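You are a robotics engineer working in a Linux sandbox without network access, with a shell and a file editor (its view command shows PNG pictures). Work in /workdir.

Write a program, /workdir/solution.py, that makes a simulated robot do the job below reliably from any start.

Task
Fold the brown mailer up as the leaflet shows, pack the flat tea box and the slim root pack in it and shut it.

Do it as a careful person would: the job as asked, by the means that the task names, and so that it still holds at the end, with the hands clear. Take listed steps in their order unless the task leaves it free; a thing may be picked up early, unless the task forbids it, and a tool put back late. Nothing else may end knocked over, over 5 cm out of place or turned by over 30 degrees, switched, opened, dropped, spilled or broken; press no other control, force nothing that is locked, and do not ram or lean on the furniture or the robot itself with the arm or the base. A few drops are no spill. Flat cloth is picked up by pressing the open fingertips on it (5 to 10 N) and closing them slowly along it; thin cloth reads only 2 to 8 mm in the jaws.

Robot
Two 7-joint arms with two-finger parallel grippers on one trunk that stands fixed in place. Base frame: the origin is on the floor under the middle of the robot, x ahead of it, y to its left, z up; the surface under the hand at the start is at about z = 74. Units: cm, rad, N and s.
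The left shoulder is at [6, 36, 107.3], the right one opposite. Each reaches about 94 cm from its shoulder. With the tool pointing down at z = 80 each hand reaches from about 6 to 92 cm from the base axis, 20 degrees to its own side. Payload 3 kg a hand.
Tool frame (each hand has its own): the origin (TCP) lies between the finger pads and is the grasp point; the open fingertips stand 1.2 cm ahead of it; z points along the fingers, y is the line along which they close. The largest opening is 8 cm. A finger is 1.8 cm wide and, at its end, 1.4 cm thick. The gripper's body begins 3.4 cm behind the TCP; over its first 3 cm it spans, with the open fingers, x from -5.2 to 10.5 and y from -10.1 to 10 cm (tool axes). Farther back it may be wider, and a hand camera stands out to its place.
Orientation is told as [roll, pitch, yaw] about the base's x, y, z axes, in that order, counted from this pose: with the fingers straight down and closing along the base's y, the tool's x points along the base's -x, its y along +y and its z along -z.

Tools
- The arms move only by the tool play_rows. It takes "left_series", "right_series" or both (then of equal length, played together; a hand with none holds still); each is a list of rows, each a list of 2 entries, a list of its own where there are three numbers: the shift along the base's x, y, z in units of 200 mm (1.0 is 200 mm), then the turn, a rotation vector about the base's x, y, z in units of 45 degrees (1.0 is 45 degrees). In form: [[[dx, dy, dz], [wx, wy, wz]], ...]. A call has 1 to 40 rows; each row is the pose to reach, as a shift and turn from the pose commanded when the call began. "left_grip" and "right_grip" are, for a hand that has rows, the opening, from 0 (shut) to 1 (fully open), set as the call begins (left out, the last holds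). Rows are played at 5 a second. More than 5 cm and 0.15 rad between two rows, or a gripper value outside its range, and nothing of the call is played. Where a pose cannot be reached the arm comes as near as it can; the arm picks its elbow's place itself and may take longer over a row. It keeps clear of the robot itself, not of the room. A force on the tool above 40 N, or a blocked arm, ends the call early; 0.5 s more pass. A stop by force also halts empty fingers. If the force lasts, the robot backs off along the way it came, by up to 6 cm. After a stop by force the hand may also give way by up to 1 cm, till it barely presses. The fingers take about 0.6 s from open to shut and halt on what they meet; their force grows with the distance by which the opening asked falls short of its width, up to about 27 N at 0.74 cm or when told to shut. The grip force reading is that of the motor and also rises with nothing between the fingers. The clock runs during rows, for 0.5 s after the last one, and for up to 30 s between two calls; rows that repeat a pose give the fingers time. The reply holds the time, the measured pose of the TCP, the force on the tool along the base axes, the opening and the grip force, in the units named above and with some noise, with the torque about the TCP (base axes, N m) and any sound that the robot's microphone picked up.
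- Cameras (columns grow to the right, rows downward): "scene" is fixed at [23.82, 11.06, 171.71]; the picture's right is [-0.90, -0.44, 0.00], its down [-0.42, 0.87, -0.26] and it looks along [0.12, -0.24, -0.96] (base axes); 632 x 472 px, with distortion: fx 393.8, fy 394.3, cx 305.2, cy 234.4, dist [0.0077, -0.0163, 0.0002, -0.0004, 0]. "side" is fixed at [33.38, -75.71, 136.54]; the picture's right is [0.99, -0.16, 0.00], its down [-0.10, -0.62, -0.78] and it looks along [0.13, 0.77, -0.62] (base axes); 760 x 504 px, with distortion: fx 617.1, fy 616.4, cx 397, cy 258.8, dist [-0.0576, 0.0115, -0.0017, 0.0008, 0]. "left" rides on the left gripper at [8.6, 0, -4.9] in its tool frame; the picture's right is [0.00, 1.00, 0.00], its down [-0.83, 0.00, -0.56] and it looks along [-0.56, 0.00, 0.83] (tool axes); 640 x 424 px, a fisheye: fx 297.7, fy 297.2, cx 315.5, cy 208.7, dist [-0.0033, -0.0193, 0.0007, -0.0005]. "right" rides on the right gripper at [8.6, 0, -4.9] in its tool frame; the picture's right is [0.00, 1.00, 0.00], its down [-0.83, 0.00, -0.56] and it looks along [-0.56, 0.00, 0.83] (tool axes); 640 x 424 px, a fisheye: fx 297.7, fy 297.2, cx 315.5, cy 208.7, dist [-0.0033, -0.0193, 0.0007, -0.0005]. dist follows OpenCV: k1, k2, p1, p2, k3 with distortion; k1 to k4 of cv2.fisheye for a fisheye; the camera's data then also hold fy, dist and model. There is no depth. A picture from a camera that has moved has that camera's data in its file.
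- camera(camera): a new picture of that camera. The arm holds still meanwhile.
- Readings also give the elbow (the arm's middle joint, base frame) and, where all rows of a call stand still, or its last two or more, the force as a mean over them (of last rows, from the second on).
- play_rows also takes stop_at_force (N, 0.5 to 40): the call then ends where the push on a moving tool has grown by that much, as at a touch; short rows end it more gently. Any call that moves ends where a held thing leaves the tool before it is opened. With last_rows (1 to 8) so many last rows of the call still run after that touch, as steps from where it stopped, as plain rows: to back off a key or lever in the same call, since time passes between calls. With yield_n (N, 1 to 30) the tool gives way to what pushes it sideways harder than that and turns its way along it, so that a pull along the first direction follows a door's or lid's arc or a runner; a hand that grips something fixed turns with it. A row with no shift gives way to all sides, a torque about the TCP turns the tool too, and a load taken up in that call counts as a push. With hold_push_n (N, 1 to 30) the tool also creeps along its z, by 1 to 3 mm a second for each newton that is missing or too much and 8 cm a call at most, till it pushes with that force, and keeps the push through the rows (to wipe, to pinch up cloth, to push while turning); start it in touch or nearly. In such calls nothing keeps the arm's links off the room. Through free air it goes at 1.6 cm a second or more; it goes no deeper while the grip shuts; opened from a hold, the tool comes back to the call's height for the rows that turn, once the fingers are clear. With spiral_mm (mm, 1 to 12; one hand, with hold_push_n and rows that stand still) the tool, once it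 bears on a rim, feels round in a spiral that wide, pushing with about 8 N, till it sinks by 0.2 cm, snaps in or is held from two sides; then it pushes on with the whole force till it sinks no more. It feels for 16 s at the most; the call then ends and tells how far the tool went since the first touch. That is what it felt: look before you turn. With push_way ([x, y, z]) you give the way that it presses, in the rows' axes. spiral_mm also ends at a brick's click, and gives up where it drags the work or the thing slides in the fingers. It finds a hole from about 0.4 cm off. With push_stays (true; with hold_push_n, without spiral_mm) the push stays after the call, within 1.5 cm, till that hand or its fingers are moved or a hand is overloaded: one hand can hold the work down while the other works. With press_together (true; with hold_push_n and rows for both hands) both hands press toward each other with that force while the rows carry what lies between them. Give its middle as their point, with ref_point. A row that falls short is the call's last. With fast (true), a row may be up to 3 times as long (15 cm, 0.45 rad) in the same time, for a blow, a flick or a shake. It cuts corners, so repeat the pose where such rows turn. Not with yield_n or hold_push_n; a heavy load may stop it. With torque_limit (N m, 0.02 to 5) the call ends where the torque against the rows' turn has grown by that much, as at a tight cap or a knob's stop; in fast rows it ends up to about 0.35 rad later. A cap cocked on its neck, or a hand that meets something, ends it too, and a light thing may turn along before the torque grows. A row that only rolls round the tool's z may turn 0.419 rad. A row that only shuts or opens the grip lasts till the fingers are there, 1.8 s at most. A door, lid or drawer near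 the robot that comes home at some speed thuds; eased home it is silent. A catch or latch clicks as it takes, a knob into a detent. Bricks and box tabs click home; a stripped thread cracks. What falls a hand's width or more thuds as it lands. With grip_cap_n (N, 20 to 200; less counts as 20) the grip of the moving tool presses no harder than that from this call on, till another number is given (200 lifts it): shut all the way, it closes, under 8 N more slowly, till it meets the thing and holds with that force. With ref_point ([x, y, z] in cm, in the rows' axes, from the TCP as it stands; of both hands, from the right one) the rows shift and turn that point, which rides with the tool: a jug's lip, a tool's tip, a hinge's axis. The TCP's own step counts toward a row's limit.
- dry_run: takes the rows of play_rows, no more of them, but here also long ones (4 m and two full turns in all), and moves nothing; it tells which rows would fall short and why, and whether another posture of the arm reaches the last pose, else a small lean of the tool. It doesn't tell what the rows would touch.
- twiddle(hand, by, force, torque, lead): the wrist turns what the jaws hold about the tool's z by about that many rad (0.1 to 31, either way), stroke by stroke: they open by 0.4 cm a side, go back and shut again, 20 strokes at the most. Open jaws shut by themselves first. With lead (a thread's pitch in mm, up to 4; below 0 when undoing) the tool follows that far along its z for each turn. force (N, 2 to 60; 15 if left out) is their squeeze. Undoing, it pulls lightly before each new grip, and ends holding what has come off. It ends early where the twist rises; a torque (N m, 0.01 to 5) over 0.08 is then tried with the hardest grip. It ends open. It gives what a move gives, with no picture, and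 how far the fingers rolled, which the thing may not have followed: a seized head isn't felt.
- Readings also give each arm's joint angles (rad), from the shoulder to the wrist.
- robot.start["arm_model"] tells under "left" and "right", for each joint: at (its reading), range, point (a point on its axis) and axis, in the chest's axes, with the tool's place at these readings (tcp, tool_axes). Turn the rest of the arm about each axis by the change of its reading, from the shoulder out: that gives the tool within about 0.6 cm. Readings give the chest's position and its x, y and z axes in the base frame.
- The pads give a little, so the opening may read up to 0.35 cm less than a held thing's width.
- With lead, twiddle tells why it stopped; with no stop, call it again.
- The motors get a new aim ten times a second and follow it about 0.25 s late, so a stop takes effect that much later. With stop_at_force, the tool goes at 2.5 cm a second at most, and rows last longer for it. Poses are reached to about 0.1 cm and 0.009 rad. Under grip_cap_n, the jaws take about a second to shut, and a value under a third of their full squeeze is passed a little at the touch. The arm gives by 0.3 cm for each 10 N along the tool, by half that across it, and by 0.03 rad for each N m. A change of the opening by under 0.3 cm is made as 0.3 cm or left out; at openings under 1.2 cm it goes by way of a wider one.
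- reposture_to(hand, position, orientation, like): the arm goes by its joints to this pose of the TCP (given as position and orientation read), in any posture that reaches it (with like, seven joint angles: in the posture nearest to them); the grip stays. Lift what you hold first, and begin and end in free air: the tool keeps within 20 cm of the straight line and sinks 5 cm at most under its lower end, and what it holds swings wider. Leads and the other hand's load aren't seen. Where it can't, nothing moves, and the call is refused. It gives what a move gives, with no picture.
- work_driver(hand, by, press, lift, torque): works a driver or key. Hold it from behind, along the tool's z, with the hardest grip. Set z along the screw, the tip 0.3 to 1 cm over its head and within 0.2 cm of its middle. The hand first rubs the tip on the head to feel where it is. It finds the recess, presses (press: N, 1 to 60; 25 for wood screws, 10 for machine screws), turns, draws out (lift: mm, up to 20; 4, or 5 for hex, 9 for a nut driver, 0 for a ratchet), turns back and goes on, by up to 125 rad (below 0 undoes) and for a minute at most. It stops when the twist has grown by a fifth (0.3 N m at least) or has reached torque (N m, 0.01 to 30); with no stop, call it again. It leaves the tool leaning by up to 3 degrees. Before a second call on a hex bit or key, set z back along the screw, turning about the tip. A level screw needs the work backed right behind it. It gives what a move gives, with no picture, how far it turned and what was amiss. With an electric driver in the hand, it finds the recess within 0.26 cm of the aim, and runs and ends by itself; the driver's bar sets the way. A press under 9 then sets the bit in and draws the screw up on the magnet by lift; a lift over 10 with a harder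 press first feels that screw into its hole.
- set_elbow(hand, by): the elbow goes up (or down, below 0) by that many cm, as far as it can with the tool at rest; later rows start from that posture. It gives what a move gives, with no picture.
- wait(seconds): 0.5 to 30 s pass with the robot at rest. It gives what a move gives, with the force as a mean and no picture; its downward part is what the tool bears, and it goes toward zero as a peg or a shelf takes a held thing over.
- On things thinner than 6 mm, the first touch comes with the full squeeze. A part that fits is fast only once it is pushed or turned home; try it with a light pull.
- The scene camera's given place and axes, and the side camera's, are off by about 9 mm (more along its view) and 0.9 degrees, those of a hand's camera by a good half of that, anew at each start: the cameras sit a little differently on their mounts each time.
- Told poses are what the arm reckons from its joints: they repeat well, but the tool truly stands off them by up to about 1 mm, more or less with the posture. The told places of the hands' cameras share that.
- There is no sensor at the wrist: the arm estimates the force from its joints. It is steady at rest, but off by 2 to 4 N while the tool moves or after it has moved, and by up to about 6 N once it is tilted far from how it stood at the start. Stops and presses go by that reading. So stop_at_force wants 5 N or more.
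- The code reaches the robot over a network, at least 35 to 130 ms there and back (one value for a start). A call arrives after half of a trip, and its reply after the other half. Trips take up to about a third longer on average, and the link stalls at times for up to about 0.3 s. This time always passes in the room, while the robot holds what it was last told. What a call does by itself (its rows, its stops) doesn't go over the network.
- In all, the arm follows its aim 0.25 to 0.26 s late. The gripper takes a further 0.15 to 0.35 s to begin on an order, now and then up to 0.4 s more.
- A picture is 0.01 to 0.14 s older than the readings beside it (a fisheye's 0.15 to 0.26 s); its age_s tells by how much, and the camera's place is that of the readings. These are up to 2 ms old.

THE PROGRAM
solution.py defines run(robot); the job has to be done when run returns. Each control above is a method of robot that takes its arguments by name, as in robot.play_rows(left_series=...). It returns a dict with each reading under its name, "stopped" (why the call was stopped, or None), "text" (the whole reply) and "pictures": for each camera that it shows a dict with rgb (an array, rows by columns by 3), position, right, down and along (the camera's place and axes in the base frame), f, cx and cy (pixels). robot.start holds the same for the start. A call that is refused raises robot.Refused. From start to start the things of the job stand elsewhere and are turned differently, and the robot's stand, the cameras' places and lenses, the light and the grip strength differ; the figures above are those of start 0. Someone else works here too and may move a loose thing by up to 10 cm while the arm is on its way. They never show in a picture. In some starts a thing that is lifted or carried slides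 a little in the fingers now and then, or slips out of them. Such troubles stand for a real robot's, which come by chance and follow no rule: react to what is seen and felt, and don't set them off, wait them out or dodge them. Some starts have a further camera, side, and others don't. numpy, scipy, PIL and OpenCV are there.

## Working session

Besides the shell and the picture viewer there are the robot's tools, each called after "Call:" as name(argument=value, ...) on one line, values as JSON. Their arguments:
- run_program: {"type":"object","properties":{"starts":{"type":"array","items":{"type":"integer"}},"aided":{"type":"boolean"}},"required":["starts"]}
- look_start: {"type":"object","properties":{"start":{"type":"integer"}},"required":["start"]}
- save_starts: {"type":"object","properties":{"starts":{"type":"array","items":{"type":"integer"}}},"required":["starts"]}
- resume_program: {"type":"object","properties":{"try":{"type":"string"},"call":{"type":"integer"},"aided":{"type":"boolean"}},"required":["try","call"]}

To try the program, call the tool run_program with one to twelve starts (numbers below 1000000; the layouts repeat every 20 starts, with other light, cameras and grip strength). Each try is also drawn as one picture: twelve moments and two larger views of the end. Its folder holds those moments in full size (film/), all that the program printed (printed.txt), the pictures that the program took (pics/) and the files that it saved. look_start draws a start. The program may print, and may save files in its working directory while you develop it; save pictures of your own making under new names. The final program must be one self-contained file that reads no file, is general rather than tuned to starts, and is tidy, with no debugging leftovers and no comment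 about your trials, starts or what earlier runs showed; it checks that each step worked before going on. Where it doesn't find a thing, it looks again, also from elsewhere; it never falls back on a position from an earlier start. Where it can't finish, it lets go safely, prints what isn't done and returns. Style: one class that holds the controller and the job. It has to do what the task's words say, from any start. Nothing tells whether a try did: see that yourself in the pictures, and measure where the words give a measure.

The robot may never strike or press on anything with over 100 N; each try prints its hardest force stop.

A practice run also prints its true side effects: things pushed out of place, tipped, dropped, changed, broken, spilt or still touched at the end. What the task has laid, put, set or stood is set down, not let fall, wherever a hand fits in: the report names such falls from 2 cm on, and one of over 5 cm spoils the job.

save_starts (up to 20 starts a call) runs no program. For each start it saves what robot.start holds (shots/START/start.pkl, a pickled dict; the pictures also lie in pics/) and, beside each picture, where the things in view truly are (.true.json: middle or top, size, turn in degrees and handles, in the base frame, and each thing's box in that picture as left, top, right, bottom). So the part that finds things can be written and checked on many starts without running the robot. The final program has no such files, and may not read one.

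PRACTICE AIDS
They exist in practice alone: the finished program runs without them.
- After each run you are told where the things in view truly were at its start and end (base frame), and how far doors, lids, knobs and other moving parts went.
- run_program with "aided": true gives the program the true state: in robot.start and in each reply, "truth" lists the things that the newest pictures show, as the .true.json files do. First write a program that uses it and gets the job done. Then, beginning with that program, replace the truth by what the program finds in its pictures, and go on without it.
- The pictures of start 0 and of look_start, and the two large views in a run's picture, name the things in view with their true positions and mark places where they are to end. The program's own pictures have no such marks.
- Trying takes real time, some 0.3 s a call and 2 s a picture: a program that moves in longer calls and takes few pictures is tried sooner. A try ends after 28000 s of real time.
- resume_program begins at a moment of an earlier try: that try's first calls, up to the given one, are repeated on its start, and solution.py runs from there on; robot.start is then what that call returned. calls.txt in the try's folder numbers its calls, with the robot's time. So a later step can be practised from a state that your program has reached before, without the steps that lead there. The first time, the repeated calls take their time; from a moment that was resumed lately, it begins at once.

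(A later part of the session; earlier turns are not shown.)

```bash
cd /workdir && cat src/a_head.py src/b_motion.py
```

```text
"""Folds a die-cut mailer with two arms, packs two flat things in it and shuts it.

Lengths are in cm and angles in degrees; poses are 4x4 matrices. The mailer's own frame lies on
the table under the middle of its floor: x to the right wall, y to the lid, z up.
"""
import re
from contextlib import suppress
from functools import partial

import cv2
import numpy as np
from scipy.spatial.transform import Rotation

SIDES = {"left": -1, "right": 1}
OTHER = {"left": "right", "right": "left"}
HEIGHT = 74.0
TIP = 1.22
CELL = 0.25
GRID = np.dstack(np.meshgrid(np.arange(10, 90, CELL), np.arange(-60, 60, CELL), HEIGHT))
GOODS = {"tea box": (10.0, 5.0), "root pack": (12.0, 4.6)}
THICK = 1.7
PLACE = {"x": 3, "y": 3, "yaw": 8}
DOWN = np.diag([-1.0, 1, -1, 1])
ELBOW_OUT = [-1.84, 1.16, 1.92, 2.5, -1.05, 1.44, -0.7]
CARD_TINT = np.array([0.35, -0.15], np.float32)  # log(R/G), log(B/G) of the card against the table


def shift(x=0.0, y=0.0, z=0.0):
    pose = np.eye(4)
    pose[:3, 3] = x, y, z
    return pose


def turn(x=0.0, y=0.0, z=0.0):
    """The turn by this rotation vector."""
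    pose = np.eye(4)
    pose[:3, :3] = cv2.Rodrigues(np.radians([x, y, z]))[0]
    return pose


def apply(pose, points):
    return np.asarray(points) @ pose[:3, :3].T + pose[:3, 3]


def unit(angle):
    return np.array([np.cos(np.radians(angle)), np.sin(np.radians(angle))])


def wrap(angle, period=360):
    return (angle + period / 2) % period - period / 2


def mirrored(*half):
    return list(half) + [(-x, y) for x, y in half[::-1]]


def die_cut():
    """Each panel's parent, its crease on the parent and its outline (along, away from the crease)."""
    ear = [(-0.3, 0), (-0.3, 4.0), (-0.7, 4.3), (-4.0, 4.3), (-5.45, 1.9), (-5.45, 0)]
    wing = [(-0.1, 0), (-0.5, 1.3), (-1.8, 3.0), (-4.0, 4.8), (-6.5, 4.8), (-8.35, 0)]
    panels = {
        "floor": (None, shift(z=0.15), mirrored((7.84, -4.66), (7.84, 4.66))),
        "front": ("floor", shift(y=-4.66) @ np.diag([1.0, -1, 1, 1]),
                  mirrored((7.48, 0), (7.48, 5.68), (1.05, 5.68), (0.55, 4.8))),
        "back": ("floor", shift(y=4.66), mirrored((7.48, 0), (7.48, 5.68))),
        "lid": ("back", shift(y=5.68), mirrored((6.7, 0), (6.7, 8.97))),
        "tuck": ("lid", shift(y=8.97), mirrored((6.3, 0), (6.3, 3.0), (5.7, 4.3), (4.4, 5.0))),
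    }
    for side, sign in SIDES.items():
        for name, parent, x, outline in (
                ("front ear", "front", 7.48, ear), ("back ear", "back", 7.48, ear), ("wing", "lid", 6.7, wing),
                ("outer", "floor", 7.84, mirrored((4.8, 0), (4.8, 5.69)))):
            panels[f"{side} {name}"] = parent, np.diag([sign, 1.0, 1, 1]) @ shift(x) @ turn(z=-90), outline
        panels[f"{side} top"] = f"{side} outer", shift(y=5.69), mirrored((4.4, 0), (4.4, 0.69))
        panels[f"{side} inner"] = f"{side} top", shift(y=0.69), mirrored((4.4, 0), (4.1, 5.58))
    return panels


PANELS = die_cut()


class MailerPacker:
    def __init__(self, robot):
        self.robot = robot
        self.reading = robot.start
        self.aim = {hand: self.pose(hand) for hand in SIDES}
        self.clicked = False
        self.table_tint = {}
        self.faces = {}
        self.rim = {name: self.cut_up(outline) for name, (_, _, outline) in PANELS.items()}
        mounts = [(camera, i) for camera in ("scene", *SIDES) for i in range(6)]
        self.state = dict.fromkeys([*PANELS, *mounts], 0.0) | {"x": 45.0, "y": 0.0, "yaw": -90.0}
        self.near, self.far = "right", "left"
        self.bench = None
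        self.room = None

    # ---------------------------------------------------------------- moving

    def pose(self, hand):
        vector = Rotation.from_euler("xyz", self.reading[f"{hand}_orientation"]).as_rotvec(degrees=True)
        return shift(*self.reading[f"{hand}_position"]) @ turn(*vector) @ DOWN

    def width(self, hand):
        return self.reading[f"{hand}_width"]

    @property
    def box(self):
        return self.frames()[None]

    @box.setter
    def box(self, pose):
        self.state.update(x=pose[0, 3], y=pose[1, 3], yaw=np.degrees(np.arctan2(pose[1, 0], pose[0, 0])))

    def at(self, hand, point, camera, ahead=0.0, lean=0.0, nod=0.0, tool=(0, 0, 0), frame=None):
        """The pose that puts a point of the tool on a point of the mailer, mirrored for the left hand.

        The hand's camera stands out toward the bearing `camera` (0 is outward, 90 toward the lid);
        the hand then leans toward its camera by `nod`, outward by `lean` and to the front by `ahead`.
        """
        sign = SIDES[hand]
        local = shift(*point) @ turn(x=ahead) @ turn(y=lean) @ turn(z=camera + 180) @ DOWN
        local = local @ turn(y=-nod) @ shift(*-np.array(tool))
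        return (self.box if frame is None else frame) @ np.diag([sign, 1, 1, 1]) @ local @ np.diag([1, sign, 1, 1])

    @staticmethod
    def split(hand, pose):
        """A pose as place, lean and yaw, the yaw within the one turn that the wrist has."""
        axis = np.cross([0, 0, -1], pose[:3, 2])
        size = np.linalg.norm(axis)
        lean = axis / max(size, 1e-9) * np.degrees(np.arctan2(size, -pose[2, 2]))
        upright = turn(*-lean) @ pose @ DOWN
        middle = np.degrees(np.arctan2(pose[1, 3] + 36 * SIDES[hand], pose[0, 3] - 6)) + 45 * SIDES[hand]
        yaw = middle + wrap(np.degrees(np.arctan2(upright[1, 0], upright[0, 0])) - middle)
        return np.array([*pose[:3, 3], *lean[:2], yaw])

    def rows(self, paths, step):
        """Cuts the hands' paths into rows of equal count, none longer than a step."""
        rows = {hand: [self.aim[hand]] for hand in paths}
        for index in range(max(map(len, paths.values()))):
            legs, count = {}, 1
            for hand, path in paths.items():
                start = self.split(hand, rows[hand][-1])
                change = self.split(hand, path[min(index, len(path) - 1)]) - start
                legs[hand] = start, change
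                count = max(count, np.linalg.norm(change[:3]) / step, (np.hypot(*change[3:5]) + abs(change[5])) / 8.3)
            for hand, (start, change) in legs.items():
                for row in np.linspace(start, start + change, int(np.ceil(count - 1e-6)) + 1)[1:]:
                    rows[hand].append(shift(*row[:3]) @ turn(*row[3:5]) @ turn(z=row[5]) @ DOWN)
        return {hand: path[1:] for hand, path in rows.items()}

    def series(self, hand, rows):
        start = self.aim[hand]
        return [[((row[:3, 3] - start[:3, 3]) / 20).tolist(),
                 (Rotation.from_matrix(row[:3, :3] @ start[:3, :3].T).as_rotvec(degrees=True) / 45).tolist()]
                for row in rows]

    def move(self, paths, grips=None, step=3.0, rest=0.0, laden=False, **options):
        """Moves the hands through their poses and rests there; False if a touch that was asked for ended it."""
        paths = {hand: path + path[-1:] * round(5 * rest) for hand, path in self.rows(paths, step).items()}
        options.update({f"{hand}_grip": min(opening, 8) / 8 for hand, opening in (grips or {}).items()})
        while any(paths.values()):
            rows = self.rows(paths, max(step, 1))
            self.reading = self.robot.play_rows(
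                **{f"{hand}_series": self.series(hand, path[:40]) for hand, path in rows.items()}, **options)
            text, stopped = self.reading["text"], self.reading["stopped"]
            self.clicked |= "click" in text
            last = re.search(r"row (\d+)", text) if stopped else None
            played = int(last[1]) if last else 40
            self.aim.update({hand: path[:played][-1] for hand, path in rows.items()})
            pressing = "hold_push_n" in options
            short = not pressing and any(np.abs(self.pose(hand) - self.aim[hand]).max() > 1.5 for hand in rows)
            if stopped or short or pressing:
                self.aim.update({hand: self.pose(hand) for hand in rows})
            if stopped and "stop_at_force" in options:
                return False
            if (stopped or short) and "left the tool" not in text:
                raise RuntimeError("an arm was held up")
            if stopped and laden:
                raise RuntimeError("it has slipped out of the fingers")
            paths = {hand: path[played:] for hand, path in rows.items()}
        return True

    def go(self, hand, *path, grip=None, **options):
        return self.move({hand: path or [self.aim[hand]]}, None if grip is None else {hand: grip}, **options)

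    def rise(self, hand, by, **options):
        return self.go(hand, shift(z=by) @ self.aim[hand], **options)

    def back_off(self, hand, by, **options):
        return self.go(hand, self.aim[hand] @ shift(z=-by), **options)

    def settle(self, hand, *path, **options):
        """Moves a free hand and takes its aim anew from where it comes to rest."""
        self.go(hand, *path, rest=0.6, **options)
        self.aim[hand] = self.pose(hand)

    @staticmethod
    def above(pose):
        return shift(z=max(2, HEIGHT + 17 - pose[2, 3])) @ pose

    def approach(self, hand, *path, **options):
        """Brings a free hand down to these poses from above."""
        self.settle(hand, self.above(path[0]), *path, **options)

    def park(self, *hands):
        """Takes free hands to their own sides, open, the cameras looking in."""
        homes = {hand: shift(47, -40 * SIDES[hand], HEIGHT + 27) @ turn(z=80 * SIDES[hand]) @ DOWN for hand in hands}
        away = [hand for hand in hands if np.abs(self.aim[hand] - homes[hand]).max() > 0.5]
        if away:
            with suppress(RuntimeError):
                self.move({hand: [self.above(self.aim[hand]), homes[hand]] for hand in away}, step=4)
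        for hand in hands:
            if np.abs(np.subtract(self.reading[f"{hand}_joint angles"], ELBOW_OUT)).max() > 0.15:
                self.reading = self.robot.reposture_to(hand=hand, position=homes[hand][:3, 3].tolist(),
                                                       orientation=[0, 0, 1.4 * SIDES[hand]], like=ELBOW_OUT)
                self.aim[hand] = self.pose(hand)
        self.move({hand: [homes[hand]] for hand in hands}, dict.fromkeys(hands, 8), rest=0.6)
        self.aim.update({hand: self.pose(hand) for hand in hands})

    def pinch(self, hand):
        """Shuts the fingers and checks that they hold one layer of card."""
        self.go(hand, grip=0, rest=1.0, grip_cap_n=200)
        self.check_pinch(hand)

    def check_pinch(self, *hands):
        if not all(0.12 < self.width(hand) < 0.75 for hand in hands):
            raise RuntimeError("the card is not between the fingers")

    def let_go(self, hand, opening=2.4, by=7):
        self.go(hand, grip=opening, rest=0.8)
        self.back_off(hand, by)

    def press_down(self, hand, pose):
        """Sets the shut fingers on the card from just above and leaves them pressing on it."""
        self.go(hand, shift(z=11) @ pose, shift(z=0.6) @ pose, grip=0)
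        if self.rise(hand, -1.8, step=0.3, stop_at_force=10):
            raise RuntimeError("there is nothing to hold down")
        self.rise(hand, -0.65, step=0.15)
        self.note(f"press {self.aim[hand][2, 3] - pose[2, 3]:.2f}")
```

```bash
cd /workdir && cat src/c_vision.py
```

```text
    # ---------------------------------------------------------------- seeing

    def look(self, camera):
        return self.digest(camera, self.robot.camera(camera=camera)["pictures"][camera])

    def digest(self, camera, picture):
        """Adds to a picture its camera's pose and maps of where it shows card and bare table."""
        pose = shift(*picture["position"])
        pose[:3, :3] = np.array([picture["right"], picture["down"], picture["along"]]).T
        log = np.log(cv2.GaussianBlur(np.asarray(picture["rgb"], np.float32), (0, 0), 0.9) + 8)
        tint = log[..., ::2] - log[..., 1:2]
        if camera not in self.table_tint:
            counts = np.histogram2d(*tint.reshape(-1, 2).T, bins=200, range=[(-1, 1)] * 2)[0]
            counts = cv2.GaussianBlur(counts, (0, 0), 2)
            pairs = counts * np.roll(counts, np.rint(-100 * CARD_TINT).astype(int), (0, 1))
            self.table_tint[camera] = np.float32(np.unravel_index(pairs.argmax(), pairs.shape)) / 100 - 0.995
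        tint -= self.table_tint[camera]
        tone = tint @ CARD_TINT / (CARD_TINT @ CARD_TINT)
        foreign = (np.linalg.norm(tint - tone[..., None] * CARD_TINT, axis=2) > 0.11) | (tone > 1.6)
        return {**picture, "camera": camera, "pose": pose, "tint": tint,
                "card": np.where(foreign, 0, np.clip(tone, 0, 1)).astype(np.float32),
                "table": (np.linalg.norm(tint, axis=2) < 0.1).astype(np.float32)}

    def eye(self, view, state=None):
        """The true pose of a picture's camera: the told one, corrected for how it sits on its mount."""
        mount = [(state or self.state)[view["camera"], i] for i in range(6)]
        return view["pose"] @ shift(*mount[:3]) @ turn(*mount[3:])

    def project(self, view, points, state=None):
        x, y, z = np.moveaxis(apply(np.linalg.inv(self.eye(view, state)), points), -1, 0)
        k = view.get("dist", [0] * 5)
        if view.get("model") == "fisheye":
            radius = np.hypot(x, y) + 1e-9
            angle = np.minimum(np.arctan2(radius, z), 1.5)
            gain = angle * np.polyval([*k[3::-1], 1], angle ** 2) / radius
            u, v = x * gain, y * gain
        else:
            x, y = x / z, y / z
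            r2 = x * x + y * y
            gain = np.polyval([k[4], k[1], k[0], 1], r2)
            u = x * gain + 2 * k[2] * x * y + k[3] * (r2 + 2 * x * x)
            v = y * gain + 2 * k[3] * x * y + k[2] * (r2 + 2 * y * y)
        return np.stack([view["f"] * u + view["cx"], view.get("fy", view["f"]) * v + view["cy"]], -1)

    @staticmethod
    def sample(image, pixels):
        return cv2.remap(image, np.float32(pixels), None, cv2.INTER_LINEAR)

    def frames(self, state=None):
        """The pose of each panel."""
        state = state or self.state
        frames = {None: shift(state["x"], state["y"], HEIGHT) @ turn(z=state["yaw"])}
        for name, (parent, crease, _) in PANELS.items():
            frames[name] = frames[parent] @ crease @ turn(x=state[name])
        return frames

    def rims(self, state=None):
        """For each panel, short pieces of its outline: [piece, face, end, xyz]."""
        frames = self.frames(state)
        return [apply(frames[name], rim) for name, rim in self.rim.items()]

    @staticmethod
    def cut_up(outline):
        corners = np.array(outline, float)
        points = np.concatenate([np.linspace(a, b, int(np.linalg.norm(b - a) / 0.6) + 1, endpoint=False)
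                                 for a, b in zip(corners, np.roll(corners, -1, 0))])
        pieces = np.zeros((len(points), 2, 2, 3))
        pieces[..., :2] = np.stack([points, np.roll(points, -1, 0)], 1)[:, None]
        pieces[..., 2] = [[-0.15], [0.15]]
        return pieces

    def silhouette(self, view, state=None):
        mask = np.zeros(view["card"].shape, np.float32)
        for rim in self.rims(state):
            for face in self.project(view, rim[:, :, 0], state).swapaxes(0, 1):
                cv2.fillPoly(mask, [np.rint(face * 8).astype(np.int32, order="C")], 1, shift=3)
        return mask

    def match(self, view, reach):
        """Pairs the model's outline with the nearest borders between card and table in a picture."""
        pixels = self.project(view, np.concatenate(self.rims()))
        along = pixels[:, 0, 1] - pixels[:, 0, 0]
        normal = along[:, ::-1] * [1, -1] / (np.linalg.norm(along, axis=1, keepdims=True) + 1e-9)
        piece, normal = np.tile(np.arange(len(normal)), 2), np.concatenate([normal, -normal])
        face = np.einsum("pfc,pc->pf", pixels.mean(2)[piece], normal).argmax(1)
        middle = pixels.mean(2)[piece, face]
        free = self.sample(self.silhouette(view), middle[:, None] + normal[:, None] * [[2], [4], [6]]).max(1) < 0.3
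        piece, face, middle, normal = piece[free], face[free], middle[free], normal[free]
        steps = np.arange(-reach - 3, reach + 5)
        lines = middle[:, None] + normal[:, None] * steps[:, None]
        card, table = self.sample(view["card"], lines), self.sample(view["table"], lines)
        here, after = card[:, 3:-4], card[:, 4:-3]
        border = (here >= 0.5) & (after < 0.5) & (card[:, 1:-6] > 0.6) & (table[:, 7:] > 0.5)
        offsets = np.where(border, steps[3:-4] + (here - 0.5) / np.maximum(here - after, 1e-6), np.inf)
        offset = offsets[np.arange(len(offsets)), np.abs(offsets).argmin(1)]
        found = np.isfinite(offset)
        return piece[found], face[found], normal[found], ((middle * normal).sum(1) + offset)[found]

    def fit(self, views, doubts, reaches=(14, 9, 5, 3, 3)):
        """Fits the doubted entries of the state to the pictures."""
        names, spread = list(doubts), np.array(list(doubts.values()), float)
        prior = np.array([self.state[name] for name in names])

        def errors(state):
            points = np.concatenate(self.rims(state)).mean(2)
            return np.concatenate([(self.project(view, points[piece, face], state) * normal).sum(1) - target
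                                   for view, (piece, face, normal, target) in zip(views, matches)])

        for reach in reaches:
            matches = [self.match(view, reach) for view in views]
            values, error = np.array([self.state[name] for name in names]), errors(self.state)
            slope = np.stack([errors({**self.state, name: value + 0.01}) - error
                              for name, value in zip(names, values)], 1) / 0.01
            step = np.zeros(len(names))
            for _ in range(5):
                weighted = slope.T / (1 + ((error + slope @ step) / (reach / 3)) ** 2) ** 2 / 4
                step = -np.linalg.solve(weighted @ slope + np.diag(spread ** -2),
                                        weighted @ error + (values - prior) / spread ** 2)
            self.state.update(zip(names, values + step))

    def ground(self, view, layer, height=0.0):
        """A layer of a picture as a map of the table."""
        return self.sample(view[layer], self.project(view, GRID + [0, 0, height]))

    def search(self, view):
        """Puts the mailer's model where it covers the most card and the least table."""
        evidence = np.float32(self.ground(view, "card") > 0.6) - self.ground(view, "table")
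        evidence = cv2.resize(evidence, None, fx=0.5, fy=0.5, interpolation=cv2.INTER_AREA)
        evidence = cv2.copyMakeBorder(evidence, 70, 70, 70, 70, cv2.BORDER_CONSTANT)
        eye, best = self.eye(view)[:3, 3], []
        for yaw in self.state["yaw"] + np.arange(-180, 180, 4):
            shadow = np.zeros((141, 141), np.float32)
            for rim in self.rims({**self.state, "yaw": yaw}):
                rays = rim[:, 0, 0] - eye
                spots = (eye + rays * (HEIGHT - eye[2]) / rays[:, 2:])[:, :2] - [self.state["x"], self.state["y"]]
                cv2.fillPoly(shadow, [np.rint(spots / (2 * CELL) + 70).astype(np.int32, order="C")], 1)
            _, score, _, (column, row) = cv2.minMaxLoc(cv2.matchTemplate(evidence, shadow, cv2.TM_CCORR))
            best.append((score - shadow.sum() / 4, *GRID[2 * row, 2 * column, :2], yaw))
        self.state.update(zip(("x", "y", "yaw"), max(best)[1:]))

    def find_edge(self, bare):
        """The frame of the table's near edge on a map of bare table: x along it, y onto the table."""
        bare = cv2.morphologyEx(np.uint8(bare), cv2.MORPH_OPEN, np.ones((5, 5), np.uint8))
        rows = np.flatnonzero(bare.any(1))
        points = GRID[rows, bare[rows].argmax(1), :2] - [CELL / 2, 0]
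        lines = [np.polyfit(points[[a, b], 1], points[[a, b], 0], 1)
                 for a in range(0, len(points), 12) for b in range(a + 60, len(points), 12)]
        near = max((np.abs(np.polyval(line, points[:, 1]) - points[:, 0]) < 0.4 for line in lines), key=np.sum)
        slope, x = np.polyfit(points[near, 1], points[near, 0], 1)
        return shift(x, 0, HEIGHT) @ turn(z=-90 - np.degrees(np.arctan(slope)))

    def cover(self, views):
        """How much card and how much bare table the pictures show under the mailer's model."""
        return np.sum([[(self.silhouette(view) * (view[layer] > 0.6)).sum() for layer in ("card", "table")]
                       for view in views], 0)

    def in_sight(self, views):
        card, table = self.cover(views)
        return card > 500 + 12 * table

    def measure(self, views, folds):
        """Measures the mailer's place and shape, whether or not it has been moved or has got these folds."""
        doubts = PLACE | dict.fromkeys(["front", "back", "lid", "tuck", *folds], 10)
        before, fits = self.state, []
        for lost_in in (None, *views):
            for guess in (before | folds, before.copy()):
                self.state = guess
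                if lost_in:
                    self.search(lost_in)
                self.fit(views, doubts)
                fits.append((self.cover(views) @ [1, -1], self.state))
            self.state = max(fits, key=lambda fit: fit[0])[1]
            if self.in_sight(views):
                self.note(f"measured {len(fits)} {np.divide(*self.cover(views)[::-1]):.3f} " + " ".join(f"{self.state[fold]:.0f}" for fold in list(doubts)[3:]))
                return
        self.state = before
        raise RuntimeError("the mailer is not to be seen")

    def look_around(self):
        """Pictures of the table, each from somewhere else."""
        self.park(*SIDES)
        yield from map(self.look, ("scene", *SIDES))
        for hand, sign in SIDES.items():
            for y, yaw in ((56, 80), (24, 80), (30, -30)):
                self.settle(hand, shift(50, -y * sign, HEIGHT + 30) @ turn(z=yaw * sign) @ DOWN, step=4)
                view = self.look(hand)
                self.park(hand)
                yield view

    def overview(self, folds=None):
        """With both hands out of the way, measures the mailer and the room round it."""
        self.park(*SIDES)
        views = [self.look(camera) for camera in ("scene", *SIDES)]
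        self.measure(views, folds or {})
        self.map_room(views)

    def map_room(self, views):
        """Maps how far each spot on the table is from anything other than the mailer."""
        overhead = {**views[0], "table": cv2.dilate(self.silhouette(views[0]), np.ones((9, 9)))}
        clear = np.max([self.ground(view, "table") for view in (overhead, *views)], 0) > 0.5
        clear |= apply(np.linalg.inv(self.bench), GRID)[..., 1] < 1
        clear = cv2.morphologyEx(np.uint8(clear), cv2.MORPH_CLOSE, np.ones((5, 5)))
        self.room = CELL * (cv2.distanceTransform(clear, cv2.DIST_L2, 3) - cv2.distanceTransform(1 - clear, cv2.DIST_L2, 3))

    def clearest(self, way, sideways, inward, margin=4.0):
        """Shifts a way of the mailer along and onto the table, within these bounds, to keep clear of things."""
        points = np.concatenate(self.rims())[::2, 0, 0]
        points = apply(np.linalg.inv(self.box), points[points[:, 2] < HEIGHT + 2.5])

        def cost(offset):
            spots = np.array([apply(box, points) for box in way(shift(*offset))])
            room = self.sample(self.room, (spots - GRID[0, 0])[..., :2] / CELL)
            return (np.maximum(0, margin - room) ** 3).sum(1).mean() + 0.02 * offset @ offset

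        return way(shift(*min((self.bench[:3, :2] @ [x, y] for x in range(-sideways, sideways + 1) for y in inward), key=cost)))

    def best_spot(self, view, name):
        """Score, place and yaw of the free-lying patch in a picture that is most like a thing in size and colour.

        Both things are orange; the root pack is told by the white label across its middle.
        """
        view["clear"] = np.maximum(view["table"], cv2.dilate(self.silhouette(view), np.ones((5, 5))))
        covered = 1 - np.maximum(*(self.ground(view, "clear", height) for height in (0, THICK)))
        covered[apply(np.linalg.inv(self.bench), GRID)[..., 1] < 0.5] = 0.25
        orange = self.ground(view, "tint", THICK) @ [1, -1]
        cells = np.dstack(np.meshgrid(*[np.arange(-32, 33) * CELL] * 2))
        found = []
        for yaw in range(0, 180, 3):
            offsets = np.abs(cells @ turn(z=yaw)[:2, :2])
            outside = (offsets - np.array(GOODS[name]) / 2).max(2)
            body, ring = np.clip(0.8 - outside / CELL, 0, 1), np.clip(2 - np.abs(outside - 0.7) / CELL, 0, 1)
            middle, flanks = (cv2.filter2D(orange, -1, part / part.sum())
                              for part in (body * (np.abs(offsets[..., 0] - x) < 1) for x in (0, 3)))
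            scores = cv2.filter2D(covered, -1, body / body.sum() - ring / ring.sum())
            scores *= (flanks > 0.25) & ((middle < 0.56 * flanks) == (name == "root pack"))
            found.append((scores.max(), *GRID.reshape(-1, 3)[scores.argmax(), :2], yaw))
        return max(found)

    def find_good(self, view, name):
        """The pose of a thing's top, if a picture shows it lying free."""
        spots = {kind: self.best_spot(view, kind) for kind in GOODS}
        score, x, y, yaw = spots[name]
        self.note(f"{name} {score:.2f} {x} {y} {yaw}")
        mistaken = any(other[0] > score and np.hypot(other[1] - x, other[2] - y) < 3 for other in spots.values())
        return shift(x, y, HEIGHT + THICK) @ turn(z=yaw) if score > 0.74 and not mistaken else None

    def patch(self, view, name, pose, margin=0.0):
        """The colours that a picture shows on a thing's top in this pose, at five pixels to the cm."""
        half = np.rint(5 * (np.array(GOODS[name]) / 2 - [0.6, 0.3] + margin))
        cells = np.dstack(np.meshgrid(*[np.arange(-side, side + 1) / 5 for side in half], 0))
        return cv2.GaussianBlur(self.sample(view["tint"], self.project(view, apply(pose, cells))), (0, 0), 1)

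    def track(self, views, name, poses, reach=2):
        """The pose within reach of one of these in which the pictures show a thing's known top, if any."""
        found = []
        for pose in poses:
            scores = [cv2.matchTemplate(self.patch(view, name, pose, reach), self.faces[name], cv2.TM_CCOEFF_NORMED)
                      for view in views]
            _, score, _, spot = cv2.minMaxLoc(np.mean(scores, 0))
            found.append((score, pose @ shift(*np.array(spot) / 5 - reach)))
        score, pose = max(found, key=lambda match: match[0])
        self.note(f"track {score:.2f} {(np.linalg.inv(poses[0] if len(poses) < 2 else self.box) @ pose)[:3, 3]}")
        return pose if score > 0.45 else None
```

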